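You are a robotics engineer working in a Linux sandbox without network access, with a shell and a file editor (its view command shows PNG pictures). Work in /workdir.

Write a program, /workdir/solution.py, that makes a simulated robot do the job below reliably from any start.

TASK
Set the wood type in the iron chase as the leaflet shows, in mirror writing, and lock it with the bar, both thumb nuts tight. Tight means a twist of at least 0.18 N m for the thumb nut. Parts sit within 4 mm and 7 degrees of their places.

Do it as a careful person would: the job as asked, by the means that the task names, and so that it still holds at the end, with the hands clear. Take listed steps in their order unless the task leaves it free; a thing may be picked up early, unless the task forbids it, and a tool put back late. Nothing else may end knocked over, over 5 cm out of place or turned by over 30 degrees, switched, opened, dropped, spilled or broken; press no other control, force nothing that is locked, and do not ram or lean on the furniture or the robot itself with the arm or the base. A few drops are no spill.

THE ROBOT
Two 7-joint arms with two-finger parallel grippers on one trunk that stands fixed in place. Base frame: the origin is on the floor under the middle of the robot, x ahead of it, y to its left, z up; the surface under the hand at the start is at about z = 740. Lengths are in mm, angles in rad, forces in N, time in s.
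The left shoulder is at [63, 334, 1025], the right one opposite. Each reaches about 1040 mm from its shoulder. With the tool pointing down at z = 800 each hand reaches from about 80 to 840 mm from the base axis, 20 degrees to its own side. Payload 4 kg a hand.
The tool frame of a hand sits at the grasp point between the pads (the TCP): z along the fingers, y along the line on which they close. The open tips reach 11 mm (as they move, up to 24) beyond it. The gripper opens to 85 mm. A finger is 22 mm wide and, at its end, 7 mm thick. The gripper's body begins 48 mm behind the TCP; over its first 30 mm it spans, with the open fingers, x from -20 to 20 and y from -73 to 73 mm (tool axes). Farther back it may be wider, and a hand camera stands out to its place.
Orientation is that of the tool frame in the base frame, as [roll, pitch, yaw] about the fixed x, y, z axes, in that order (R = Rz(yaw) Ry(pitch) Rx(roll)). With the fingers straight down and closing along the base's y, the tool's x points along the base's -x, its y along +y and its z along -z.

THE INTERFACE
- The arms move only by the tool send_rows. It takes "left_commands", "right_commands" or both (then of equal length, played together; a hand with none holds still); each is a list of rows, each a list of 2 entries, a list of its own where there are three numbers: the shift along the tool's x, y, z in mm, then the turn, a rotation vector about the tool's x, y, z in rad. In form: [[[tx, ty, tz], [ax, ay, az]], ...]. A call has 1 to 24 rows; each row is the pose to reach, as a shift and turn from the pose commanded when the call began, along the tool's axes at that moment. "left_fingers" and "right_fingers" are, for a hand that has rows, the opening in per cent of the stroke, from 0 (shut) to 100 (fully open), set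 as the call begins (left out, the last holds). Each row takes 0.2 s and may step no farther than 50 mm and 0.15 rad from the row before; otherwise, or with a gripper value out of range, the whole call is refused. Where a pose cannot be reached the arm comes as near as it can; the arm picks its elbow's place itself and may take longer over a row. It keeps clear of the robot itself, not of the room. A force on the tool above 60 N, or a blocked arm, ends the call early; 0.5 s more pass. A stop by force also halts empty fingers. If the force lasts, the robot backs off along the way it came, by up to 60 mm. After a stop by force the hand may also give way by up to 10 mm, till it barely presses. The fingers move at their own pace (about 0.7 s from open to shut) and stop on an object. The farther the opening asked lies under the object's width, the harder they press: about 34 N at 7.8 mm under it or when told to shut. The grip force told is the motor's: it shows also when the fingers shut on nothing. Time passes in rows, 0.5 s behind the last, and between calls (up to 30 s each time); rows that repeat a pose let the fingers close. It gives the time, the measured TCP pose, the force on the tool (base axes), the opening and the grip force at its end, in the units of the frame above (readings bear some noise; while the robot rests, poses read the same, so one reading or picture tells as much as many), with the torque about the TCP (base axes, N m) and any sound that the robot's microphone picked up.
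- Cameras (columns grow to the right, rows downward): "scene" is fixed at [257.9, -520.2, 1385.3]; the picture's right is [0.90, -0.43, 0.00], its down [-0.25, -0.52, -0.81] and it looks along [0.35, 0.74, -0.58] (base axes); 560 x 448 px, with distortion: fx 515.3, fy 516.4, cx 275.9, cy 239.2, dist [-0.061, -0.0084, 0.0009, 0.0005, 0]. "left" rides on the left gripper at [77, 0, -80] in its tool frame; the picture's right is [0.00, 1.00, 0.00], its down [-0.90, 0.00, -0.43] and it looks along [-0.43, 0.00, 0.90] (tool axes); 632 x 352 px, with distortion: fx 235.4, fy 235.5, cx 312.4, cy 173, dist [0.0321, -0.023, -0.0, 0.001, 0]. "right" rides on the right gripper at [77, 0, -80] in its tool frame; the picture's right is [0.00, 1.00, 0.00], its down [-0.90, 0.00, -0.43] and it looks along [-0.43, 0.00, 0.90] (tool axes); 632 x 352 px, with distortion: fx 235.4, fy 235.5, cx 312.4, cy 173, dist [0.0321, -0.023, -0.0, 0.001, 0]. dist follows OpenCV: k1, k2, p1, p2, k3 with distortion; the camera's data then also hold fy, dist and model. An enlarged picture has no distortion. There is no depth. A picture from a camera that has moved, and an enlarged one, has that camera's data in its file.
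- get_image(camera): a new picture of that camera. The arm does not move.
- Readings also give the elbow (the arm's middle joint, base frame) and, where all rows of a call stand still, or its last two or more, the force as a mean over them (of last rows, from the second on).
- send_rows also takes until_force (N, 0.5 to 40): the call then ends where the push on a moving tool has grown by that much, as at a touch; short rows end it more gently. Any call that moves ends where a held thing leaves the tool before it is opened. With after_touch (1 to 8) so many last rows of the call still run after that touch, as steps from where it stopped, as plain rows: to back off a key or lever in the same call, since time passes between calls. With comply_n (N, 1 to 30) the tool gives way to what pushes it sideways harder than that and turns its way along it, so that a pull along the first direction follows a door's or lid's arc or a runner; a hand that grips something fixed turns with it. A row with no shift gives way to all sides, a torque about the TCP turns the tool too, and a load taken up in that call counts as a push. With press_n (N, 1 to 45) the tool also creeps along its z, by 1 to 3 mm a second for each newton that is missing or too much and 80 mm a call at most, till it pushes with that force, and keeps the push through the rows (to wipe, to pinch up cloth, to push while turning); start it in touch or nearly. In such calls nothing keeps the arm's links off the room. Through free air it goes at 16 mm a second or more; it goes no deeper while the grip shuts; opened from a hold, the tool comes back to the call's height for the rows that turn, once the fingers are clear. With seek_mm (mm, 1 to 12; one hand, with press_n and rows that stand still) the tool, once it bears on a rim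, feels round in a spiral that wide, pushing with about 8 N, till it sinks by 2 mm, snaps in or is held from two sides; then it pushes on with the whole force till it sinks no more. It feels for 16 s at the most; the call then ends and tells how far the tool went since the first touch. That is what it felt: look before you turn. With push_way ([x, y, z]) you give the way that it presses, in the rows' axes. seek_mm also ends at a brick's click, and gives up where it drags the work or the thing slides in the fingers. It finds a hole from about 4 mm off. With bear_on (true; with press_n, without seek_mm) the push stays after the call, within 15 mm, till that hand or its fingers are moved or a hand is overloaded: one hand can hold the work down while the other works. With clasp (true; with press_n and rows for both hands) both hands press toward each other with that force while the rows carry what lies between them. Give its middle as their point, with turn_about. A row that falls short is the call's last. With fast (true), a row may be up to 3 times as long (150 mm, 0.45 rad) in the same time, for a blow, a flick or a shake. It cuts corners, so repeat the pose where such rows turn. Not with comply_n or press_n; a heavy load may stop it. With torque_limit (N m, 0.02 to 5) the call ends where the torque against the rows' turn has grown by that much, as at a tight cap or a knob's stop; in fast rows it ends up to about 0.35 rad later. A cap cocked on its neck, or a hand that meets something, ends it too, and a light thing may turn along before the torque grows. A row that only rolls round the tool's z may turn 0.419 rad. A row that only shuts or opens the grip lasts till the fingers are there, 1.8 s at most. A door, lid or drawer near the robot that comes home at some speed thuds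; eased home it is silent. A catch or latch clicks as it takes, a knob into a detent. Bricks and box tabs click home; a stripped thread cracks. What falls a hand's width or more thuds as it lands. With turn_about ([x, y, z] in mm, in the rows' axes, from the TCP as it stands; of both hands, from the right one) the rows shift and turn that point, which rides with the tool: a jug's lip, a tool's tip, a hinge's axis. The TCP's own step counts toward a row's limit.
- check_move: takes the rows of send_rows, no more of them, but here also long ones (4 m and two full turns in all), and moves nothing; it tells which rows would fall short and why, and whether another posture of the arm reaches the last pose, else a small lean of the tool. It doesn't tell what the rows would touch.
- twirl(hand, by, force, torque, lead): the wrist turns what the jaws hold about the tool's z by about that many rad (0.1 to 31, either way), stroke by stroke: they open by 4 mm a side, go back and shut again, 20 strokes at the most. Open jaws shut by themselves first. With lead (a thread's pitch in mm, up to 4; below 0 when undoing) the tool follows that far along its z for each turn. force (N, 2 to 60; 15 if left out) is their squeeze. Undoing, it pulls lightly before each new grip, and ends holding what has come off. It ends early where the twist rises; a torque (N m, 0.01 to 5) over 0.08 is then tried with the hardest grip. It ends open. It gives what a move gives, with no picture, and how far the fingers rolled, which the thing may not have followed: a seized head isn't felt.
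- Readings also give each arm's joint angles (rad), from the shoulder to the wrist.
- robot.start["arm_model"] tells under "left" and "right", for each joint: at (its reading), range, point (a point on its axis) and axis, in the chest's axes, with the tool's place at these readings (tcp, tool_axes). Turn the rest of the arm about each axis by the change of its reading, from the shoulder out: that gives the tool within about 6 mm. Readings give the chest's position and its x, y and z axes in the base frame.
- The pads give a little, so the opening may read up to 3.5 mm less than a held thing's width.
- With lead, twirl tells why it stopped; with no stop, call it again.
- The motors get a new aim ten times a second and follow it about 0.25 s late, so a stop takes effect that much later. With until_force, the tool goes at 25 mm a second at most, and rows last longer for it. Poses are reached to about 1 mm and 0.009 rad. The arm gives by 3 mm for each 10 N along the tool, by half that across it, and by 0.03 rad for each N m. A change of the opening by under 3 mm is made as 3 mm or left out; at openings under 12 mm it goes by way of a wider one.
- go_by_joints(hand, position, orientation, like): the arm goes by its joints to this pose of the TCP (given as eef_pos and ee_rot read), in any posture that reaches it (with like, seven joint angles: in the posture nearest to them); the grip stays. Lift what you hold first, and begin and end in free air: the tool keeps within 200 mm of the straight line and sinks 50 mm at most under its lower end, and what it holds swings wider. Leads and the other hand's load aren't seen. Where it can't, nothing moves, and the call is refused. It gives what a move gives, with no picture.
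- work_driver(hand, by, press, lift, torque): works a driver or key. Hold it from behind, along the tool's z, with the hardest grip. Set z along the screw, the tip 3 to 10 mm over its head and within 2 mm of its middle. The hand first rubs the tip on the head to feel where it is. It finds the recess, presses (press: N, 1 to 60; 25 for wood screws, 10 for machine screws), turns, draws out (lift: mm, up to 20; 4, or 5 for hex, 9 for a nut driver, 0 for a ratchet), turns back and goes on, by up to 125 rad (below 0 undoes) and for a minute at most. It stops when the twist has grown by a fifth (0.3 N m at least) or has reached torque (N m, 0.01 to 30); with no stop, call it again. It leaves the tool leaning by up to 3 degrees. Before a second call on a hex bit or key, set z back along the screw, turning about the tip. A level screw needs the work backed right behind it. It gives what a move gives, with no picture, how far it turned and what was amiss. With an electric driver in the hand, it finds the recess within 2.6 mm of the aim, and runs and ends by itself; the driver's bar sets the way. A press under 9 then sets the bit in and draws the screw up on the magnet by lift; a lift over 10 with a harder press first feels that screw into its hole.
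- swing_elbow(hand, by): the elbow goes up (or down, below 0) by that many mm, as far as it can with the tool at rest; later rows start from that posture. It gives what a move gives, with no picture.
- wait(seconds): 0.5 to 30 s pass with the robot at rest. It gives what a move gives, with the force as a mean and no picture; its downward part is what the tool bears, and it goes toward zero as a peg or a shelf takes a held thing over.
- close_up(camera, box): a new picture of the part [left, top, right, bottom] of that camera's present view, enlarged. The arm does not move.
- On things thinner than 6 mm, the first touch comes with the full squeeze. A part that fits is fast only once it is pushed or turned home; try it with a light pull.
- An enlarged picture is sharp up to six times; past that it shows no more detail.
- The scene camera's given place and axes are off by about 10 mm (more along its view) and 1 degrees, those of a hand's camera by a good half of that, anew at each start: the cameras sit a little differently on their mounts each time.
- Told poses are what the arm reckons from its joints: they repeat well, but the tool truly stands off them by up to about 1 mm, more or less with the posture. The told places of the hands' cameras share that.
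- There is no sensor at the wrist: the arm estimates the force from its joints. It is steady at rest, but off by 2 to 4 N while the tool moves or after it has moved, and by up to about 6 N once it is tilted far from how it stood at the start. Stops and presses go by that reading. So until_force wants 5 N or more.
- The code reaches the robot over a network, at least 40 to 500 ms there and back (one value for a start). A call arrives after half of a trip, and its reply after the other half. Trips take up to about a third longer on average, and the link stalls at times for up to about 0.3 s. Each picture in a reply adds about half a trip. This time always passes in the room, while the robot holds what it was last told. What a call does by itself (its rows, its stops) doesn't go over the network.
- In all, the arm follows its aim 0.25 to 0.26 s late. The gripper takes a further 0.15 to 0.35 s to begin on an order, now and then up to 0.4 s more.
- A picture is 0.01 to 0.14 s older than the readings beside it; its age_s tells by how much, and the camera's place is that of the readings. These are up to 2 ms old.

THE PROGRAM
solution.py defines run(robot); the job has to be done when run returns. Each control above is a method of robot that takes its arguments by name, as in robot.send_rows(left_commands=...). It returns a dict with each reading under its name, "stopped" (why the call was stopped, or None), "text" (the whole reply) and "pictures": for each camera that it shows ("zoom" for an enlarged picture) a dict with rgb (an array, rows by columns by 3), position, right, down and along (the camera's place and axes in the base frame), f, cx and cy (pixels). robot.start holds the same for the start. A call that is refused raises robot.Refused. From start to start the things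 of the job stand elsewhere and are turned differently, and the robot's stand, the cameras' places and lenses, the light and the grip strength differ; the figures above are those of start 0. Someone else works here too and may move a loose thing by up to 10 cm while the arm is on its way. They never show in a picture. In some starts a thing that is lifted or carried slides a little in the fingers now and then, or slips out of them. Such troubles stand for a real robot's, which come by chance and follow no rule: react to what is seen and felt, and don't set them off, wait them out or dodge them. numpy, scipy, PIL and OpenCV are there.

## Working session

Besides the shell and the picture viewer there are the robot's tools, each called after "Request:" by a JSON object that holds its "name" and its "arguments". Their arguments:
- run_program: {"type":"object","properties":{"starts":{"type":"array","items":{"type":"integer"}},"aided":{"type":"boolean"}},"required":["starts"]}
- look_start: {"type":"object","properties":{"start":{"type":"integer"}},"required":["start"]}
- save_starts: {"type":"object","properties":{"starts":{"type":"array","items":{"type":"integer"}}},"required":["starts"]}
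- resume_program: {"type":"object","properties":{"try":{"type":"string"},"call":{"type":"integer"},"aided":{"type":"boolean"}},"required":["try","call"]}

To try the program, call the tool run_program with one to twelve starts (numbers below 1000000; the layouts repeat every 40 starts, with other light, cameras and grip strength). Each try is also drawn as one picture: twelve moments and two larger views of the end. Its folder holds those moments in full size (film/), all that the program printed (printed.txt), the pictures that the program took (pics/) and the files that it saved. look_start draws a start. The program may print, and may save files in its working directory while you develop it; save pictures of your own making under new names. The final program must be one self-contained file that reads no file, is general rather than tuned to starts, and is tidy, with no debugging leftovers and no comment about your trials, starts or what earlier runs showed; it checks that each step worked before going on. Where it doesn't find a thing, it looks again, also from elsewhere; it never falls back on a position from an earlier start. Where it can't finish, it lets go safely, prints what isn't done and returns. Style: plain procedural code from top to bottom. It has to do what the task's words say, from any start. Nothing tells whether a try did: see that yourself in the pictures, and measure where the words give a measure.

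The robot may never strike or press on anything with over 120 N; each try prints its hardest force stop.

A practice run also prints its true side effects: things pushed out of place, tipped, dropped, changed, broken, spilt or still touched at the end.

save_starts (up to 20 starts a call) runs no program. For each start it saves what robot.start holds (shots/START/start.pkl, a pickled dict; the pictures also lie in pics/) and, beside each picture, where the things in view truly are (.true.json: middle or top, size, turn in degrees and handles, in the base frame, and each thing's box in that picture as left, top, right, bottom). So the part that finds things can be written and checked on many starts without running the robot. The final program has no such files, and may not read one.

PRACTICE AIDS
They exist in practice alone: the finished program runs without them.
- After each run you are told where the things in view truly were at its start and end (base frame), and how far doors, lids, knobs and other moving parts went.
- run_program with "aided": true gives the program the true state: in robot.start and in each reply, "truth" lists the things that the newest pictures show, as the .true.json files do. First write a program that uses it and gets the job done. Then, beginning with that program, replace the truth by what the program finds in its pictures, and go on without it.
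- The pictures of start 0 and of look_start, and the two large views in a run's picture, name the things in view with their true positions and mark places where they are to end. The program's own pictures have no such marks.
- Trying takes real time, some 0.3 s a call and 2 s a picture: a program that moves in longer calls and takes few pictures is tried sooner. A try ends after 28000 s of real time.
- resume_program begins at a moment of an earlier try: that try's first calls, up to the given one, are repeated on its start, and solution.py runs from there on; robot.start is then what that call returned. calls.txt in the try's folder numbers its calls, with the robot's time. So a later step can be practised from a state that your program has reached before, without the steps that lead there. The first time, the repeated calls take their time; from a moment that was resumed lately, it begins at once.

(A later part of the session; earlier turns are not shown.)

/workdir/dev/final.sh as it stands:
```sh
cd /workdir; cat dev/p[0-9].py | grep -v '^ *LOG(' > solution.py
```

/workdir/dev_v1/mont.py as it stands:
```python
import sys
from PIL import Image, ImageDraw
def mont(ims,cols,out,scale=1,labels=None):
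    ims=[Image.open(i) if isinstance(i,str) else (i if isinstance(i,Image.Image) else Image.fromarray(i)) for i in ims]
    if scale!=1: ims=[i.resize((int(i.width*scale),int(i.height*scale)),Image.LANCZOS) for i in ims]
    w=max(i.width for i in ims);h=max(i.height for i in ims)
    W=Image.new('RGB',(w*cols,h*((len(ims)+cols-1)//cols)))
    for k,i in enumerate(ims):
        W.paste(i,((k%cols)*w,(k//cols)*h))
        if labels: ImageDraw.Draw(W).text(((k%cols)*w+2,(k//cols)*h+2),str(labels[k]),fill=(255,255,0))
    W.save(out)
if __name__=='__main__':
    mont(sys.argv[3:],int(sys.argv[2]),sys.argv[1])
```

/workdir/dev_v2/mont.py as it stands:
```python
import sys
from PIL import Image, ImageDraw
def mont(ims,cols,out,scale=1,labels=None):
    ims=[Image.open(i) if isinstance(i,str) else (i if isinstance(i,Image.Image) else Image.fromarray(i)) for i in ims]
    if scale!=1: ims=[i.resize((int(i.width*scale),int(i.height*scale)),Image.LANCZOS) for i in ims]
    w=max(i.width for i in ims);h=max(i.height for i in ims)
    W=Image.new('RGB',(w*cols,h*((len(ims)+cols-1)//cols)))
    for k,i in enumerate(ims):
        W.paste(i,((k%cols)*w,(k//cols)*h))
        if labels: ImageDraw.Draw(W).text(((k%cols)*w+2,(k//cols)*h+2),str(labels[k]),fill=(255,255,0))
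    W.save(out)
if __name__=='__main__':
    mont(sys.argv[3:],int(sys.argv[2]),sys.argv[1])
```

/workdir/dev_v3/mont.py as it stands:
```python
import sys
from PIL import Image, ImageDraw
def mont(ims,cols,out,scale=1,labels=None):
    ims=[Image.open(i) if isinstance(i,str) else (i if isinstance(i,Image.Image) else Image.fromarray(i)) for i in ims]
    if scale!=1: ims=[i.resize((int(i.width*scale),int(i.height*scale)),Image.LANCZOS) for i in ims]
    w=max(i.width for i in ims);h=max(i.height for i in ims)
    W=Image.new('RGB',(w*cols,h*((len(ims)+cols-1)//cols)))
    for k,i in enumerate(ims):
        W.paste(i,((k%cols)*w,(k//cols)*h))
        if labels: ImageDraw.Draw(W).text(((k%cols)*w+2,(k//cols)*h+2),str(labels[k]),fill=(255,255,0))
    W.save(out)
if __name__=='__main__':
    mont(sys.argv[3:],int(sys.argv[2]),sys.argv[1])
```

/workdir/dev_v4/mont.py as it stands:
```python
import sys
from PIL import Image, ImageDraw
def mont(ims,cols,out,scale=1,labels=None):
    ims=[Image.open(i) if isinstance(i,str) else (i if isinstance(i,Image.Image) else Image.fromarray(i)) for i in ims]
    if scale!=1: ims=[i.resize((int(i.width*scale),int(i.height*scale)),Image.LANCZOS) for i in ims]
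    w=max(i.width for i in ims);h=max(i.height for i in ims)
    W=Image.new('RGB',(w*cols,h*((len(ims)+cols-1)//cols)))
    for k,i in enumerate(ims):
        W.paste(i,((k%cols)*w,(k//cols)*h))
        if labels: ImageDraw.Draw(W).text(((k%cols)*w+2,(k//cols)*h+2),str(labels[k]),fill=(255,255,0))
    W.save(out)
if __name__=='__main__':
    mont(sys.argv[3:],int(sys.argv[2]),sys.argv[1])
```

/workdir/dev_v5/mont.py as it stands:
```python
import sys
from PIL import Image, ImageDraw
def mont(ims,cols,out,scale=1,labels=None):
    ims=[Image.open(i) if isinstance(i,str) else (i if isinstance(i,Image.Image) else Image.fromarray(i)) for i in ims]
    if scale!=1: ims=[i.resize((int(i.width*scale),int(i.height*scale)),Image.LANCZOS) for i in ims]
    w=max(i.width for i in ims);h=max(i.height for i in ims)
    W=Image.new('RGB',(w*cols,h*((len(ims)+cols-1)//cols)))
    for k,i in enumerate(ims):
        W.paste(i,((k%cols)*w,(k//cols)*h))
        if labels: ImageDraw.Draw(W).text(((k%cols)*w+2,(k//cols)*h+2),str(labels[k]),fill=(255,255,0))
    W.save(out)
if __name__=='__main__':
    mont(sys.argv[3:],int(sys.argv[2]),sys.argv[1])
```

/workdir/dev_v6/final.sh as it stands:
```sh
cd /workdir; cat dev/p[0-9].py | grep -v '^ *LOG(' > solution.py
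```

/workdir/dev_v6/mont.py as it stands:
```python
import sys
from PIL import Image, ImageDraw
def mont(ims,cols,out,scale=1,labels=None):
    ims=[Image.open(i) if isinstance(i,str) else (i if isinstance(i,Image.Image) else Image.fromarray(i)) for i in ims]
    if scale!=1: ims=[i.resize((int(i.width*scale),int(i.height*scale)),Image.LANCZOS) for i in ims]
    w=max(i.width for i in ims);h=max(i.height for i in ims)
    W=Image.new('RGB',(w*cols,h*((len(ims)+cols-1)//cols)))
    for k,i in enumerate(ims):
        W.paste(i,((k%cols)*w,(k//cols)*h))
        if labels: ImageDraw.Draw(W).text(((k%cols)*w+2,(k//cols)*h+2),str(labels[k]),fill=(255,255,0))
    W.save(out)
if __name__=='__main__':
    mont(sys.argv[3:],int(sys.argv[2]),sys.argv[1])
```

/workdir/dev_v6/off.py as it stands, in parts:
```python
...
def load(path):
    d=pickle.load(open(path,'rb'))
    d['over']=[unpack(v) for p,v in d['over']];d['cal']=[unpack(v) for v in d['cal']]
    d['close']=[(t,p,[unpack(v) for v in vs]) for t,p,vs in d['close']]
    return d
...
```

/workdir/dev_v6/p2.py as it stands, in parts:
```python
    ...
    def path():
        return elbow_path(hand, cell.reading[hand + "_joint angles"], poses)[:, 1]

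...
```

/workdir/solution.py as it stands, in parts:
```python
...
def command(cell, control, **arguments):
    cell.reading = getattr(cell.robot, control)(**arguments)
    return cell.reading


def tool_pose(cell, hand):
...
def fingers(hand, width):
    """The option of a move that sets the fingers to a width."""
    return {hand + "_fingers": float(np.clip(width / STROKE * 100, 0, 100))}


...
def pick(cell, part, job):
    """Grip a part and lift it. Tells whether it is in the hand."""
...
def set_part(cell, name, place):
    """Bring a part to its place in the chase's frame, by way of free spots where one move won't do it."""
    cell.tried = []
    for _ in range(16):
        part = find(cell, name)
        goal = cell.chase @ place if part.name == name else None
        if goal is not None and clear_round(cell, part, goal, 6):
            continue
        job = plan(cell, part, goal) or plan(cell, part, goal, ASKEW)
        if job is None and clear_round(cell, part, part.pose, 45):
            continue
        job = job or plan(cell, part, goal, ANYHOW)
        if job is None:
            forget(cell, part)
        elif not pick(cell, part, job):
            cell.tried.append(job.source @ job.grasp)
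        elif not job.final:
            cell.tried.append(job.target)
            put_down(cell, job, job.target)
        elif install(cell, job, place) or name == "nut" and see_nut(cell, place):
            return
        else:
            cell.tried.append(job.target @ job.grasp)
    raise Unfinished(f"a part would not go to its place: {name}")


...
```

Request:
{"name": "run_program", "arguments": {"starts": [121,122,123,124,125,126,127,128,129,130]}}

```text
start 121: the program ran to its end; ended at 1301 s after 704 calls; force stops 0; side effects: none; picture: runs/052_start121/film.png
truly, at the start (base frame, mm): iron chase middle [685.0, 160.0, 763.0], turned -90.0 degrees; letter t block middle [727.0, 419.0, 752.0], turned 135.0 degrees; letter h block middle [816.0, 45.0, 761.0], turned 118.0 degrees; letter a block middle [508.0, 408.0, 752.0], turned -33.0 degrees; letter n block middle [583.0, -28.0, 761.0], turned 135.0 degrees; letter k block middle [593.0, 268.0, 761.0], turned 85.0 degrees; red leaf block middle [549.0, 320.0, 761.0], turned -22.0 degrees; letter y block middle [851.0, 165.0, 751.0], turned -9.0 degrees; letter o block middle [824.0, -38.0, 761.0], turned 38.0 degrees; letter u block middle [497.0, 188.0, 752.0], turned -164.0 degrees; green leaf block middle [772.0, -2.0, 761.0], turned 63.0 degrees; locking bar middle [557.0, 160.0, 763.0], turned 0.0 degrees; thumb nut middle [537.0, 44.0, 757.0], turned -67.0 degrees; thumb nut middle [617.0, 356.0, 757.0], turned 26.0 degrees; yellow leaf blotter middle [577.0, -163.0, 763.0], turned -90.0 degrees; blue project board middle [675.0, 160.0, 744.0], turned -90.0 degrees
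truly, at the end (base frame, mm): iron chase middle [685.0, 159.0, 763.0], turned -90.0 degrees; letter t block middle [709.0, 101.0, 769.0], turned -90.0 degrees; letter h block middle [709.0, 122.0, 769.0], turned 90.0 degrees; letter a block middle [709.0, 145.0, 769.0], turned -90.0 degrees; letter n block middle [709.0, 168.0, 769.0], turned 90.0 degrees; letter k block middle [710.0, 190.0, 769.0], turned -90.0 degrees; red leaf block middle [661.0, 103.0, 769.0], turned -90.0 degrees; letter y block middle [661.0, 126.0, 769.0], turned -90.0 degrees; letter o block middle [661.0, 147.0, 769.0], turned 90.0 degrees; letter u block middle [662.0, 167.0, 769.0], turned -90.0 degrees; green leaf block middle [661.0, 189.0, 769.0], turned -90.0 degrees; locking bar middle [685.0, 214.0, 772.0], turned -90.0 degrees; thumb nut middle [617.0, 215.0, 780.0], turned -62.0 degrees; thumb nut middle [753.0, 214.0, 780.0], turned -133.0 degrees; steel washer middle [580.0, -349.0, 760.0], turned -90.0 degrees; wing nut middle [580.0, -292.0, 758.0], turned 0.0 degrees
The type is set and locked, both thumb nuts tight.

start 122: the program ran to its end; ended at 1279 s after 652 calls; force stops 0; side effects: none; picture: runs/052_start122/film.png
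truly, at the start (base frame, mm): iron chase middle [635.0, 60.0, 763.0], turned -90.0 degrees; letter t block middle [528.0, 374.0, 752.0], turned -100.0 degrees; letter h block middle [365.0, 29.0, 752.0], turned 99.0 degrees; letter a block middle [577.0, 276.0, 761.0], turned 127.0 degrees; letter n block middle [484.0, -104.0, 761.0], turned -139.0 degrees; letter k block middle [684.0, 254.0, 761.0], turned -79.0 degrees; red leaf block middle [748.0, 306.0, 752.0], turned -159.0 degrees; letter y block middle [760.0, -138.0, 761.0], turned 61.0 degrees; letter o block middle [772.0, -48.0, 761.0], turned 19.0 degrees; letter u block middle [498.0, 230.0, 761.0], turned -105.0 degrees; green leaf block middle [694.0, -112.0, 761.0], turned 112.0 degrees; locking bar middle [482.0, 81.0, 763.0], turned -158.0 degrees; thumb nut middle [753.0, 169.0, 757.0], turned -102.0 degrees; thumb nut middle [649.0, -119.0, 757.0], turned -175.0 degrees; yellow leaf blotter middle [527.0, -263.0, 763.0], turned -90.0 degrees; blue project board middle [625.0, 60.0, 744.0], turned -90.0 degrees
truly, at the end (base frame, mm): iron chase middle [635.0, 61.0, 763.0], turned -90.0 degrees; letter t block middle [658.0, 3.0, 769.0], turned -90.0 degrees; letter h block middle [659.0, 24.0, 769.0], turned 90.0 degrees; letter a block middle [659.0, 47.0, 769.0], turned -90.0 degrees; letter n block middle [659.0, 70.0, 769.0], turned -90.0 degrees; letter k block middle [659.0, 92.0, 769.0], turned -90.0 degrees; red leaf block middle [610.0, 5.0, 769.0], turned -90.0 degrees; letter y block middle [611.0, 27.0, 769.0], turned -90.0 degrees; letter o block middle [611.0, 49.0, 769.0], turned 90.0 degrees; letter u block middle [611.0, 69.0, 769.0], turned -90.0 degrees; green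 leaf block middle [611.0, 91.0, 769.0], turned -90.0 degrees; locking bar middle [636.0, 116.0, 772.0], turned -90.0 degrees; thumb nut middle [703.0, 116.0, 780.0], turned 94.0 degrees; thumb nut middle [567.0, 117.0, 780.0], turned 95.0 degrees; wing nut middle [530.0, -392.0, 758.0], turned 0.0 degrees; yellow leaf blotter middle [527.0, -263.0, 763.0], turned -90.0 degrees
The type is set and locked, both thumb nuts tight.

start 123: the program ran to its end; ended at 1238 s after 647 calls; force stops 0; side effects: none; picture: runs/052_start123/film.png
truly, at the start (base frame, mm): iron chase middle [635.0, 60.0, 763.0], turned -90.0 degrees; letter t block middle [459.0, 106.0, 752.0], turned 26.0 degrees; letter h block middle [431.0, -96.0, 752.0], turned 165.0 degrees; letter a block middle [676.0, 296.0, 756.0], turned -139.0 degrees; letter n block middle [770.0, 92.0, 761.0], turned 146.0 degrees; letter k block middle [572.0, 318.0, 752.0], turned -180.0 degrees; red leaf block middle [671.0, -59.0, 761.0], turned -10.0 degrees; letter y block middle [793.0, -18.0, 752.0], turned -83.0 degrees; letter o block middle [742.0, 242.0, 761.0], turned -47.0 degrees; letter u block middle [501.0, 322.0, 752.0], turned -107.0 degrees; green leaf block middle [761.0, 29.0, 761.0], turned -159.0 degrees; locking bar middle [433.0, 159.0, 754.0], turned 89.0 degrees; thumb nut middle [495.0, -92.0, 757.0], turned 13.0 degrees; thumb nut middle [405.0, 71.0, 748.0], turned 116.0 degrees; yellow leaf blotter middle [527.0, -263.0, 763.0], turned -90.0 degrees; press lid middle [625.0, -263.0, 767.0], turned -90.0 degrees
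truly, at the end (base frame, mm): iron chase middle [634.0, 59.0, 763.0], turned -90.0 degrees; letter t block middle [657.0, 1.0, 769.0], turned -90.0 degrees; letter h block middle [658.0, 22.0, 769.0], turned 90.0 degrees; letter a block middle [658.0, 45.0, 769.0], turned -90.0 degrees; letter n block middle [658.0, 68.0, 769.0], turned -90.0 degrees; letter k block middle [658.0, 90.0, 769.0], turned -90.0 degrees; red leaf block middle [609.0, 3.0, 769.0], turned -90.0 degrees; letter y block middle [610.0, 26.0, 769.0], turned -90.0 degrees; letter o block middle [610.0, 47.0, 769.0], turned -90.0 degrees; letter u block middle [610.0, 67.0, 769.0], turned -90.0 degrees; green leaf block middle [610.0, 89.0, 769.0], turned -90.0 degrees; locking bar middle [633.0, 115.0, 772.0], turned -90.0 degrees; thumb nut middle [702.0, 115.0, 780.0], turned -68.0 degrees; thumb nut middle [566.0, 115.0, 780.0], turned 20.0 degrees; wing nut middle [530.0, -392.0, 758.0], turned 0.0 degrees; yellow leaf blotter middle [527.0, -263.0, 763.0], turned -90.0 degrees
The type is set and locked, both thumb nuts tight.

start 124: the program ran to its end; ended at 1306 s after 619 calls; force stops 0; side effects: none; picture: runs/052_start124/film.png
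truly, at the start (base frame, mm): iron chase middle [689.0, 94.0, 763.0], turned 176.0 degrees; letter t block middle [521.0, 337.0, 752.0], turned -72.0 degrees; letter h block middle [405.0, 76.0, 752.0], turned 140.0 degrees; letter a block middle [696.0, 339.0, 752.0], turned -94.0 degrees; letter n block middle [555.0, 37.0, 761.0], turned -39.0 degrees; letter k block middle [790.0, -112.0, 752.0], turned 98.0 degrees; red leaf block middle [745.0, 238.0, 761.0], turned 178.0 degrees; letter y block middle [659.0, -90.0, 761.0], turned 46.0 degrees; letter o block middle [476.0, -78.0, 761.0], turned -112.0 degrees; letter u block middle [645.0, 318.0, 752.0], turned -3.0 degrees; green leaf block middle [413.0, 154.0, 752.0], turned 3.0 degrees; locking bar middle [483.0, -119.0, 760.0], turned 91.0 degrees; thumb nut middle [511.0, 217.0, 757.0], turned -85.0 degrees; thumb nut middle [370.0, 137.0, 748.0], turned 17.0 degrees; yellow leaf blotter middle [527.0, -263.0, 763.0], turned -90.0 degrees; blue project board middle [625.0, 60.0, 744.0], turned -90.0 degrees
truly, at the end (base frame, mm): iron chase middle [688.0, 94.0, 763.0], turned 176.0 degrees; letter t block middle [628.0, 75.0, 769.0], turned 175.0 degrees; letter h block middle [649.0, 73.0, 769.0], turned 175.0 degrees; letter a block middle [672.0, 72.0, 769.0], turned 175.0 degrees; letter n block middle [696.0, 70.0, 769.0], turned -5.0 degrees; letter k block middle [718.0, 68.0, 769.0], turned 176.0 degrees; red leaf block middle [634.0, 123.0, 769.0], turned 175.0 degrees; letter y block middle [656.0, 121.0, 769.0], turned 175.0 degrees; letter o block middle [678.0, 120.0, 769.0], turned 175.0 degrees; letter u block middle [698.0, 118.0, 769.0], turned 175.0 degrees; green leaf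 block middle [720.0, 116.0, 769.0], turned 175.0 degrees; locking bar middle [744.0, 90.0, 772.0], turned 176.0 degrees; thumb nut middle [738.0, 22.0, 780.0], turned 167.0 degrees; thumb nut middle [749.0, 158.0, 780.0], turned -130.0 degrees; wing nut middle [530.0, -392.0, 758.0], turned 0.0 degrees; yellow leaf blotter middle [527.0, -263.0, 763.0], turned -90.0 degrees
The type is set and locked, both thumb nuts tight.

start 125: the program ran to its end; ended at 1429 s after 677 calls; force stops 0; side effects: none; picture: runs/052_start125/film.png
truly, at the start (base frame, mm): iron chase middle [635.0, 60.0, 763.0], turned -90.0 degrees; letter t block middle [373.0, 41.0, 752.0], turned -137.0 degrees; letter h block middle [615.0, -119.0, 761.0], turned 72.0 degrees; letter a block middle [757.0, 236.0, 761.0], turned -35.0 degrees; letter n block middle [548.0, -63.0, 761.0], turned 135.0 degrees; letter k block middle [573.0, 349.0, 752.0], turned -96.0 degrees; red leaf block middle [773.0, 120.0, 761.0], turned -4.0 degrees; letter y block middle [505.0, -120.0, 761.0], turned 165.0 degrees; letter o block middle [676.0, -112.0, 761.0], turned 179.0 degrees; letter u block middle [584.0, 313.0, 753.0], turned -178.0 degrees; green leaf block middle [790.0, -81.0, 752.0], turned -94.0 degrees; locking bar middle [497.0, 33.0, 763.0], turned 178.0 degrees; thumb nut middle [410.0, 141.0, 748.0], turned -138.0 degrees; thumb nut middle [434.0, 248.0, 748.0], turned -20.0 degrees; steel washer middle [530.0, -501.0, 760.0], turned -90.0 degrees; felt pad middle [527.0, -687.0, 764.0], turned -90.0 degrees
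truly, at the end (base frame, mm): iron chase middle [635.0, 60.0, 763.0], turned -90.0 degrees; letter t block middle [658.0, 2.0, 769.0], turned -90.0 degrees; letter h block middle [659.0, 23.0, 769.0], turned -90.0 degrees; letter a block middle [659.0, 46.0, 769.0], turned -90.0 degrees; letter n block middle [659.0, 69.0, 769.0], turned -90.0 degrees; letter k block middle [659.0, 91.0, 769.0], turned -90.0 degrees; red leaf block middle [611.0, 4.0, 769.0], turned -90.0 degrees; letter y block middle [611.0, 26.0, 769.0], turned -90.0 degrees; letter o block middle [611.0, 48.0, 769.0], turned 90.0 degrees; letter u block middle [611.0, 68.0, 769.0], turned -90.0 degrees; green leaf block middle [611.0, 90.0, 769.0], turned -90.0 degrees; locking bar middle [636.0, 115.0, 772.0], turned 90.0 degrees; thumb nut middle [703.0, 115.0, 780.0], turned 145.0 degrees; thumb nut middle [567.0, 116.0, 780.0], turned -114.0 degrees; wing nut middle [530.0, -392.0, 758.0], turned 0.0 degrees; yellow leaf blotter middle [527.0, -263.0, 763.0], turned -90.0 degrees
The type is set and locked, both thumb nuts tight.

start 126: the program ran to its end; ended at 1259 s after 671 calls; force stops 0; side effects: none; picture: runs/052_start126/film.png
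truly, at the start (base frame, mm): iron chase middle [635.0, 60.0, 763.0], turned -90.0 degrees; letter t block middle [725.0, 174.0, 761.0], turned 16.0 degrees; letter h block middle [640.0, -110.0, 761.0], turned -111.0 degrees; letter a block middle [520.0, 140.0, 761.0], turned -107.0 degrees; letter n block middle [750.0, -139.0, 761.0], turned 177.0 degrees; letter k block middle [665.0, 366.0, 752.0], turned -165.0 degrees; red leaf block middle [535.0, 367.0, 752.0], turned 78.0 degrees; letter y block middle [503.0, -135.0, 761.0], turned 58.0 degrees; letter o block middle [418.0, 27.0, 752.0], turned -151.0 degrees; letter u block middle [555.0, 296.0, 756.0], turned -158.0 degrees; green leaf block middle [486.0, -31.0, 761.0], turned 110.0 degrees; locking bar middle [800.0, 179.0, 752.0], turned 179.0 degrees; thumb nut middle [466.0, 102.0, 749.0], turned -174.0 degrees; thumb nut middle [451.0, 152.0, 748.0], turned 4.0 degrees; blue project board middle [625.0, 60.0, 744.0], turned -90.0 degrees; yellow leaf blotter middle [527.0, -263.0, 763.0], turned -90.0 degrees
truly, at the end (base frame, mm): iron chase middle [635.0, 61.0, 763.0], turned -90.0 degrees; letter t block middle [658.0, 3.0, 769.0], turned -90.0 degrees; letter h block middle [659.0, 24.0, 769.0], turned -90.0 degrees; letter a block middle [659.0, 47.0, 769.0], turned -90.0 degrees; letter n block middle [659.0, 70.0, 769.0], turned -90.0 degrees; letter k block middle [658.0, 92.0, 769.0], turned -90.0 degrees; red leaf block middle [611.0, 4.0, 769.0], turned -90.0 degrees; letter y block middle [611.0, 27.0, 769.0], turned -90.0 degrees; letter o block middle [611.0, 48.0, 769.0], turned -90.0 degrees; letter u block middle [611.0, 69.0, 769.0], turned -90.0 degrees; green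 leaf block middle [610.0, 91.0, 769.0], turned -90.0 degrees; locking bar middle [635.0, 117.0, 772.0], turned -90.0 degrees; thumb nut middle [703.0, 116.0, 780.0], turned -17.0 degrees; thumb nut middle [567.0, 116.0, 780.0], turned -95.0 degrees; wing nut middle [530.0, -392.0, 758.0], turned 0.0 degrees; yellow leaf blotter middle [527.0, -263.0, 763.0], turned -90.0 degrees
The type is set and locked, both thumb nuts tight.

start 127: the program ran to its end; ended at 1152 s after 594 calls; force stops 0; side effects: none; picture: runs/052_start127/film.png
truly, at the start (base frame, mm): iron chase middle [635.0, 60.0, 763.0], turned -90.0 degrees; letter t block middle [516.0, 269.0, 761.0], turned -13.0 degrees; letter h block middle [416.0, 87.0, 752.0], turned 146.0 degrees; letter a block middle [443.0, -57.0, 752.0], turned -37.0 degrees; letter n block middle [493.0, -62.0, 761.0], turned 117.0 degrees; letter k block middle [736.0, 196.0, 761.0], turned -23.0 degrees; red leaf block middle [619.0, 318.0, 752.0], turned 117.0 degrees; letter y block middle [785.0, -50.0, 757.0], turned 62.0 degrees; letter o block middle [585.0, 228.0, 761.0], turned -59.0 degrees; letter u block middle [434.0, 222.0, 752.0], turned -40.0 degrees; green leaf block middle [768.0, 84.0, 761.0], turned -70.0 degrees; locking bar middle [507.0, 60.0, 763.0], turned 0.0 degrees; thumb nut middle [405.0, 143.0, 748.0], turned -98.0 degrees; thumb nut middle [355.0, -22.0, 748.0], turned -160.0 degrees; blue project board middle [625.0, 60.0, 744.0], turned -90.0 degrees; yellow leaf blotter middle [527.0, -263.0, 763.0], turned -90.0 degrees
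truly, at the end (base frame, mm): iron chase middle [635.0, 60.0, 763.0], turned -90.0 degrees; letter t block middle [659.0, 1.0, 769.0], turned -90.0 degrees; letter h block middle [659.0, 22.0, 769.0], turned 90.0 degrees; letter a block middle [659.0, 45.0, 769.0], turned -90.0 degrees; letter n block middle [659.0, 69.0, 769.0], turned 90.0 degrees; letter k block middle [659.0, 91.0, 769.0], turned -90.0 degrees; red leaf block middle [611.0, 3.0, 769.0], turned -90.0 degrees; letter y block middle [612.0, 26.0, 769.0], turned -90.0 degrees; letter o block middle [611.0, 47.0, 769.0], turned 90.0 degrees; letter u block middle [612.0, 68.0, 769.0], turned -90.0 degrees; green leaf block middle [611.0, 90.0, 769.0], turned -90.0 degrees; locking bar middle [636.0, 115.0, 772.0], turned -90.0 degrees; thumb nut middle [567.0, 115.0, 780.0], turned -153.0 degrees; thumb nut middle [703.0, 115.0, 780.0], turned 143.0 degrees; wing nut middle [530.0, -392.0, 758.0], turned 0.0 degrees; yellow leaf blotter middle [527.0, -263.0, 763.0], turned -90.0 degrees
The type is set and locked, both thumb nuts tight.

start 128: the program ran to its end; ended at 1339 s after 684 calls; force stops 0; side effects: none; picture: runs/052_start128/film.png
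truly, at the start (base frame, mm): iron chase middle [635.0, 60.0, 763.0], turned -90.0 degrees; letter t block middle [632.0, -70.0, 761.0], turned -75.0 degrees; letter h block middle [432.0, -82.0, 752.0], turned -148.0 degrees; letter a block middle [417.0, 288.0, 752.0], turned 154.0 degrees; letter n block middle [675.0, -134.0, 761.0], turned -107.0 degrees; letter k block middle [777.0, 343.0, 752.0], turned -76.0 degrees; red leaf block middle [743.0, 292.0, 757.0], turned -133.0 degrees; letter y block middle [447.0, 57.0, 751.0], turned 114.0 degrees; letter o block middle [731.0, -62.0, 761.0], turned 32.0 degrees; letter u block middle [793.0, 26.0, 752.0], turned 1.0 degrees; green leaf block middle [802.0, -38.0, 753.0], turned -109.0 degrees; locking bar middle [637.0, 288.0, 760.0], turned -38.0 degrees; thumb nut middle [766.0, 203.0, 757.0], turned 178.0 degrees; thumb nut middle [518.0, -105.0, 757.0], turned 176.0 degrees; yellow leaf blotter middle [527.0, -263.0, 763.0], turned -90.0 degrees; press lid middle [625.0, -263.0, 767.0], turned -90.0 degrees
truly, at the end (base frame, mm): iron chase middle [634.0, 59.0, 763.0], turned -90.0 degrees; letter t block middle [658.0, 1.0, 769.0], turned -90.0 degrees; letter h block middle [658.0, 22.0, 769.0], turned -90.0 degrees; letter a block middle [659.0, 45.0, 769.0], turned -90.0 degrees; letter n block middle [658.0, 68.0, 769.0], turned -90.0 degrees; letter k block middle [659.0, 91.0, 769.0], turned -90.0 degrees; red leaf block middle [611.0, 3.0, 769.0], turned -90.0 degrees; letter y block middle [611.0, 25.0, 769.0], turned -90.0 degrees; letter o block middle [610.0, 47.0, 769.0], turned -90.0 degrees; letter u block middle [610.0, 67.0, 769.0], turned -90.0 degrees; green leaf block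 middle [610.0, 89.0, 769.0], turned -90.0 degrees; locking bar middle [635.0, 114.0, 772.0], turned 90.0 degrees; thumb nut middle [702.0, 115.0, 780.0], turned 84.0 degrees; thumb nut middle [566.0, 115.0, 780.0], turned 98.0 degrees; wing nut middle [530.0, -392.0, 758.0], turned 0.0 degrees; yellow leaf blotter middle [527.0, -263.0, 763.0], turned -90.0 degrees
The type is set and locked, both thumb nuts tight.

start 129: the program ran to its end; ended at 1369 s after 660 calls; force stops 0; side effects: none; picture: runs/052_start129/film.png
truly, at the start (base frame, mm): iron chase middle [635.0, 60.0, 763.0], turned -90.0 degrees; letter t block middle [623.0, 221.0, 761.0], turned -41.0 degrees; letter h block middle [437.0, -141.0, 752.0], turned -110.0 degrees; letter a block middle [789.0, 241.0, 756.0], turned 87.0 degrees; letter n block middle [751.0, -51.0, 761.0], turned -63.0 degrees; letter k block middle [759.0, 39.0, 761.0], turned 128.0 degrees; red leaf block middle [747.0, 112.0, 761.0], turned 84.0 degrees; letter y block middle [589.0, -137.0, 761.0], turned 129.0 degrees; letter o block middle [649.0, -72.0, 761.0], turned 33.0 degrees; letter u block middle [575.0, 350.0, 752.0], turned 152.0 degrees; green leaf block middle [803.0, 153.0, 752.0], turned 35.0 degrees; locking bar middle [455.0, -32.0, 760.0], turned -54.0 degrees; thumb nut middle [635.0, 346.0, 748.0], turned 131.0 degrees; thumb nut middle [422.0, 156.0, 748.0], turned 35.0 degrees; yellow leaf blotter middle [527.0, -263.0, 763.0], turned -90.0 degrees; blue project board middle [625.0, 60.0, 744.0], turned -90.0 degrees
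truly, at the end (base frame, mm): iron chase middle [635.0, 59.0, 763.0], turned -90.0 degrees; letter t block middle [658.0, 1.0, 769.0], turned -90.0 degrees; letter h block middle [659.0, 22.0, 769.0], turned 90.0 degrees; letter a block middle [659.0, 45.0, 769.0], turned -90.0 degrees; letter n block middle [658.0, 68.0, 769.0], turned -90.0 degrees; letter k block middle [659.0, 90.0, 769.0], turned -90.0 degrees; red leaf block middle [611.0, 3.0, 769.0], turned -90.0 degrees; letter y block middle [611.0, 26.0, 769.0], turned -90.0 degrees; letter o block middle [611.0, 47.0, 769.0], turned -90.0 degrees; letter u block middle [611.0, 67.0, 769.0], turned -90.0 degrees; green leaf block middle [611.0, 89.0, 769.0], turned -90.0 degrees; locking bar middle [635.0, 114.0, 772.0], turned -90.0 degrees; thumb nut middle [567.0, 115.0, 780.0], turned 104.0 degrees; thumb nut middle [703.0, 114.0, 780.0], turned 40.0 degrees; wing nut middle [530.0, -392.0, 758.0], turned 0.0 degrees; yellow leaf blotter middle [527.0, -263.0, 763.0], turned -90.0 degrees
The type is set and locked, both thumb nuts tight.

start 130: the program ran to its end; ended at 1434 s after 762 calls; force stops 0; side effects: none; picture: runs/052_start130/film.png
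truly, at the start (base frame, mm): iron chase middle [699.0, 61.0, 763.0], turned 100.0 degrees; letter t block middle [408.0, 79.0, 752.0], turned 75.0 degrees; letter h block middle [605.0, -83.0, 761.0], turned 150.0 degrees; letter a block middle [655.0, 236.0, 761.0], turned -77.0 degrees; letter n block middle [769.0, 205.0, 761.0], turned 53.0 degrees; letter k block middle [571.0, 129.0, 761.0], turned 141.0 degrees; red leaf block middle [458.0, 207.0, 756.0], turned -68.0 degrees; letter y block middle [428.0, 126.0, 752.0], turned -4.0 degrees; letter o block middle [677.0, -133.0, 761.0], turned -117.0 degrees; letter u block middle [400.0, 192.0, 752.0], turned -170.0 degrees; green leaf block middle [482.0, 163.0, 761.0], turned -129.0 degrees; locking bar middle [607.0, 371.0, 754.0], turned -89.0 degrees; thumb nut middle [502.0, 104.0, 757.0], turned 157.0 degrees; thumb nut middle [392.0, -25.0, 748.0], turned -162.0 degrees; blue project board middle [625.0, 60.0, 744.0], turned -90.0 degrees; yellow leaf blotter middle [527.0, -263.0, 763.0], turned -90.0 degrees
truly, at the end (base frame, mm): iron chase middle [698.0, 62.0, 763.0], turned 99.0 degrees; letter t block middle [665.0, 115.0, 769.0], turned 99.0 degrees; letter h block middle [669.0, 94.0, 769.0], turned -81.0 degrees; letter a block middle [673.0, 72.0, 769.0], turned 99.0 degrees; letter n block middle [676.0, 48.0, 769.0], turned -81.0 degrees; letter k block middle [680.0, 27.0, 769.0], turned 100.0 degrees; red leaf block middle [712.0, 121.0, 769.0], turned 99.0 degrees; letter y block middle [716.0, 99.0, 769.0], turned 100.0 degrees; letter o block middle [719.0, 78.0, 769.0], turned -80.0 degrees; letter u block middle [723.0, 57.0, 769.0], turned 100.0 degrees; green leaf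 block middle [727.0, 36.0, 769.0], turned 100.0 degrees; locking bar middle [708.0, 7.0, 772.0], turned 100.0 degrees; thumb nut middle [640.0, -4.0, 780.0], turned 138.0 degrees; thumb nut middle [774.0, 18.0, 780.0], turned 127.0 degrees; wing nut middle [530.0, -392.0, 758.0], turned 0.0 degrees; yellow leaf blotter middle [527.0, -263.0, 763.0], turned -90.0 degrees
The type is set and locked, both thumb nuts tight.
```

View /workdir/runs/052_start124/film.png

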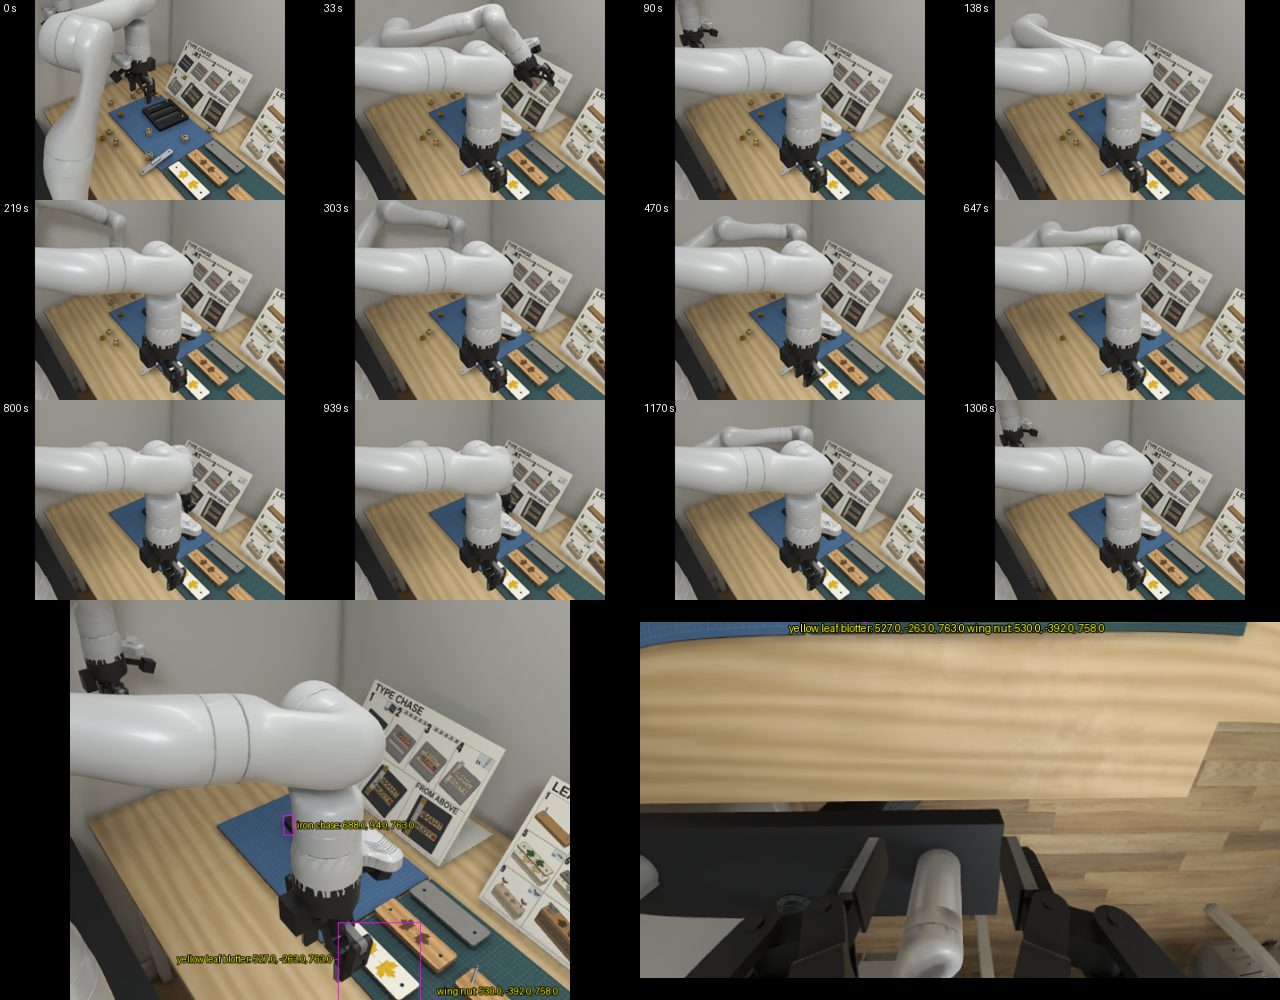

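```bash
cd /workdir; ls runs/052_start124/film runs/052_start124/pics | head -30; ls runs/052_start124/pics | sort -n | tail -4; ls shots | head -40 | tr '\n' ' '; f=$(ls shots/*/pics/*scene*.true.json shots/*/*scene*.true.json 2>/dev/null | head -1); echo $f; python -c "
import json,sys
d=json.load(open('$f'));print(json.dumps(d)[:1800])"
```

```text
runs/052_start124/film:
00_0s.png
01_33s.png
02_90s.png
03_138s.png
04_219s.png
05_303s.png
06_470s.png
07_647s.png
08_800s.png
09_939s.png
10_1170s.png
11_1306s.png

runs/052_start124/pics:
000_left.json
000_left.png
000_right.json
000_right.png
000_scene.json
000_scene.png
004_zoom.json
004_zoom.png
007_zoom.json
007_zoom.png
009_zoom.json
009_zoom.png
013_zoom.json
013_zoom.png
016_zoom.json
674_zoom.json
674_zoom.png
677_zoom.json
677_zoom.png
0 1 10 11 12 13 14 15 16 17 18 19 2 20 21 22 23 24 25 26 27 28 29 3 4 5 6 7 8 9 shots/0/pics/000_scene.true.json
{"time_s": 0.0, "things": [{"name": "iron chase", "centre": [633.0, 72.0, 763.0], "size": [168.0, 168.0, 29.0], "yaw": -90.0, "tilt": 0, "foot_top_z": [749.0, 778.0], "box": [262, 258, 387, 349]}, {"name": "letter t block", "centre": [430.0, 111.0, 752.0], "size": [20.0, 26.0, 23.0], "yaw": 60.0, "tilt": 0, "foot_top_z": [740.0, 763.0], "box": [201, 315, 218, 332]}, {"name": "letter h block", "centre": [591.0, -75.0, 761.0], "size": [22.0, 26.0, 23.0], "yaw": -85.0, "tilt": 0, "foot_top_z": [749.0, 772.0], "box": [334, 351, 357, 375]}, {"name": "letter a block", "centre": [522.0, 356.0, 752.0], "size": [24.0, 26.0, 23.0], "yaw": 87.0, "tilt": 0, "foot_top_z": [740.0, 763.0], "box": [203, 229, 219, 245]}, {"name": "letter n block", "centre": [588.0, 191.0, 761.0], "size": [23.0, 26.0, 23.0], "yaw": 111.0, "tilt": 0, "foot_top_z": [749.0, 772.0], "box": [263, 259, 280, 277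]}, {"name": "letter k block", "centre": [742.0, 109.0, 761.0], "size": [21.0, 26.0, 23.0], "yaw": -8.0, "tilt": 0, "foot_top_z": [749.0, 772.0], "box": [354, 261, 370, 279]}, {"name": "red leaf block", "centre": [490.0, 223.0, 761.0], "size": [24.0, 26.0, 23.0], "yaw": 112.0, "tilt": 0, "foot_top_z": [749.0, 772.0], "box": [208, 263, 228, 283]}, {"name": "letter y block", "centre": [477.0, -70.0, 761.0], "size": [22.0, 26.0, 23.0], "yaw": 42.0, "tilt": 0, "foot_top_z": [749.0, 772.0], "box": [268, 375, 290, 399]}, {"name": "letter o block", "centre": [594.0, 250.0, 761.0], "size": [20.0, 26.0, 23.0], "yaw": -170.0, "tilt": 0, "foot_top_z": [749.0, 772.0], "box": [254, 242, 270, 260]}, {"name": "letter u block", "centre": [676.0, 373.0, 752.0], "size": [20.0, 26.0, 23.0], "yaw": 27.0, "tilt": 0, "foot_top_z": [740.0, 763.0], "box": [265, 207, 279, 222]}, {"name": "green leaf block", "centre": [409.0, 43.
```

```bash
cd /workdir; cat > dev/ends.py <<'E'
import sys,glob,os,numpy as np
from PIL import Image
sys.path.insert(0,'/workdir/dev')
from mont import mont
ims=[]
for d in sorted(glob.glob('/workdir/runs/%s_start*'%sys.argv[1]),key=lambda d:int(d.split('start')[1])):
    fs=sorted(glob.glob(d+'/pics/*_zoom.png'),key=lambda f:int(os.path.basename(f).split('_')[0]))
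    ims.append(np.array(Image.open(fs[int(sys.argv[2])]).convert('RGB')))
mont(ims,3,'/workdir/pics/a.png',0.75)
E
python dev/ends.py 052 -2; ls pics | head -80 | tr '\n' ' '
```

```text
a.png cal.png close.png leaf1.png leaf2.png m.png m0.png m1.png m2.png over.png 
```

View /workdir/pics/a.png

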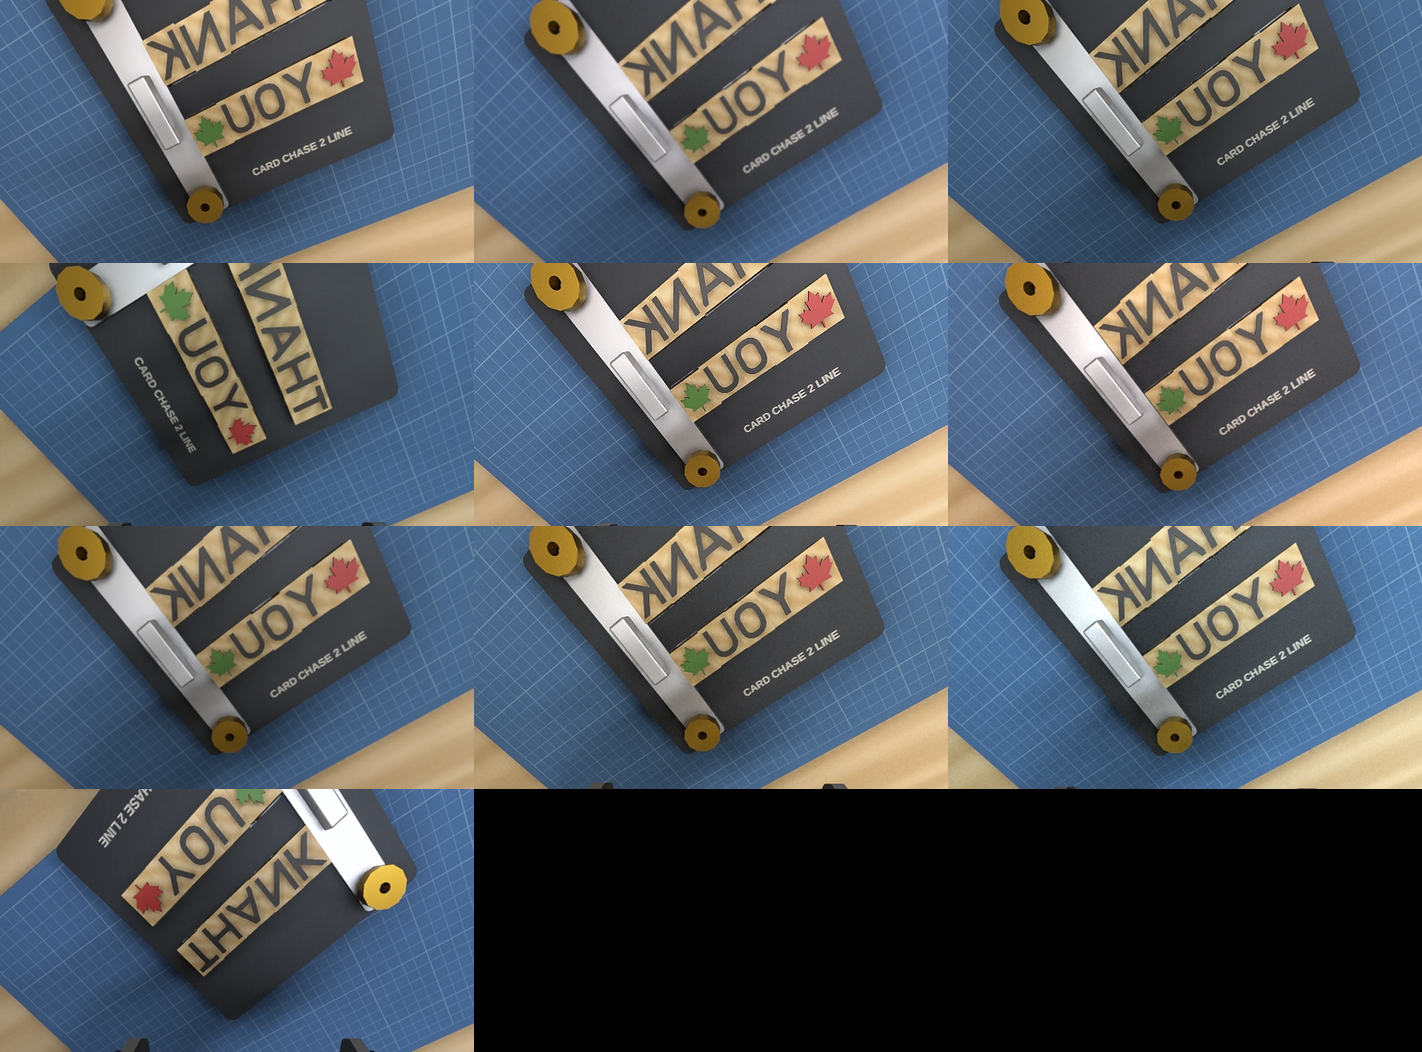

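View /workdir/pics/leaf1.png

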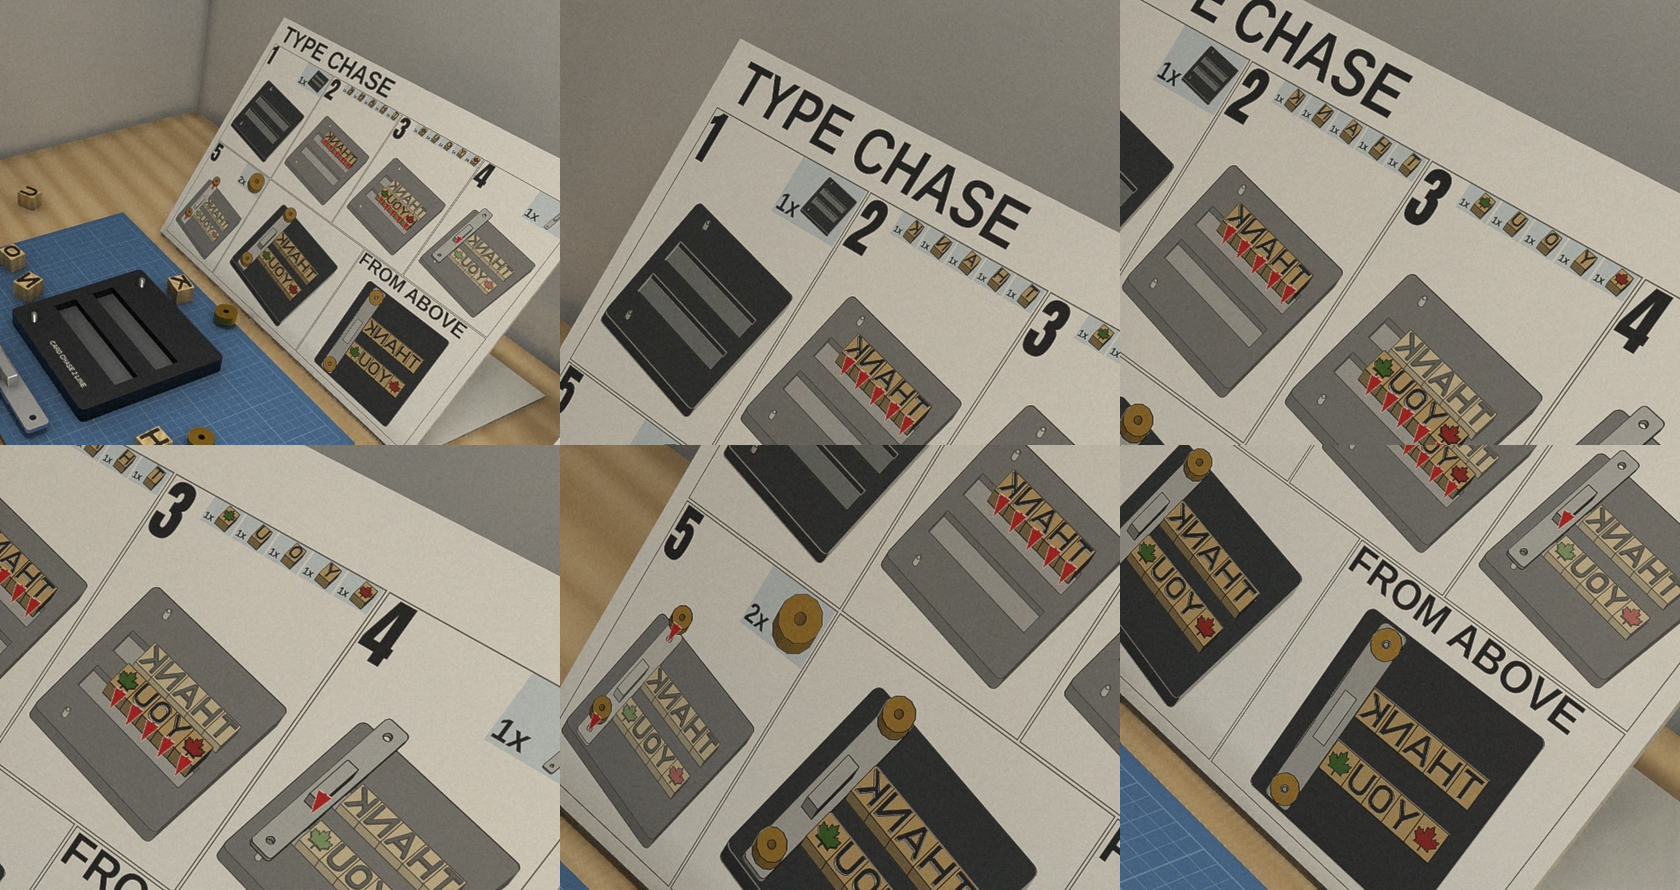

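```bash
cd /workdir; grep -n "twirl" runs/052_start124/calls.txt | head -3; sed -n '1,3p;30,34p' runs/052_start124/calls.txt; grep -h "twirl" runs/050_start10[3-6]/log.txt | cut -c1-230 | tail -12
```

```text
492:492 956.7 s twirl
494:494 964.1 s twirl
496:496 971.2 s twirl
1 5.4 s send_rows
2 7.1 s send_rows
3 7.4 s close_up
30 50.0 s send_rows
31 50.3 s close_up
32 55.0 s send_rows
33 55.3 s close_up
34 59.2 s send_rows
1338 twirl 15 None ['fingers rolled: 0.349']  
1344 twirl 30 None ['fingers rolled: 0.349']  
1373 twirl 0 the twist at the wrist rose to the torque asked for ['fingers rolled: 0.14']  
1393 twirl 0 the twist at the wrist rose to the torque asked for ['fingers rolled: 0.192']  
1557 twirl 0 None ['fingers rolled: 0.349']  
1564 twirl 15 None ['fingers rolled: 0.349']  
1571 twirl 30 None ['fingers rolled: 0.349']  
1592 twirl 0 None ['fingers rolled: 0.349']  
1598 twirl 15 None ['fingers rolled: 0.349']  
1605 twirl 30 None ['fingers rolled: 0.349']  
1632 twirl 0 the twist at the wrist rose to the torque asked for ['fingers rolled: 0.14']  
1652 twirl 0 the twist at the wrist rose to the torque asked for ['fingers rolled: 0.209']  
```

```bash
cd /workdir; python - <<'E'
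import sys; sys.path.insert(0,'/workdir/dev'); from ed import *
sub('p2','''    cell.reading = getattr(cell.robot, control)(**arguments)
''','''    cell.reading = getattr(cell.robot, control)(**arguments)
    if "left the tool" in str(cell.reading["stopped"]):
        print("A part has slipped out of the fingers.")
''')
sub('p9','''        elif not pick(cell, part, job):
''','''        elif not pick(cell, part, job):
            print(f"A part was not picked up and is looked for again: {part.name}.")
''')
sub('p9','''        else:
            cell.tried.append(job.target @ job.grasp)
''','''        else:
            print(f"A part is not in its place yet and is taken again: {name}.")
            cell.tried.append(job.target @ job.grasp)
''')
E
sh dev/final.sh; diff solution.py runs/052_start124/solution.py; awk 'length>120' solution.py; python -B -c "import sys; sys.path.insert(0,'/workdir'); import solution; print('ok')"; md5sum solution.py
```

```text
149,150d148
<     if "left the tool" in str(cell.reading["stopped"]):
<         print("A part has slipped out of the fingers.")
1588d1585
<             print(f"A part was not picked up and is looked for again: {part.name}.")
1596d1592
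<             print(f"A part is not in its place yet and is taken again: {name}.")
ok
e439d4a04f6ae98c3b1ed27a8607b995  solution.py
```

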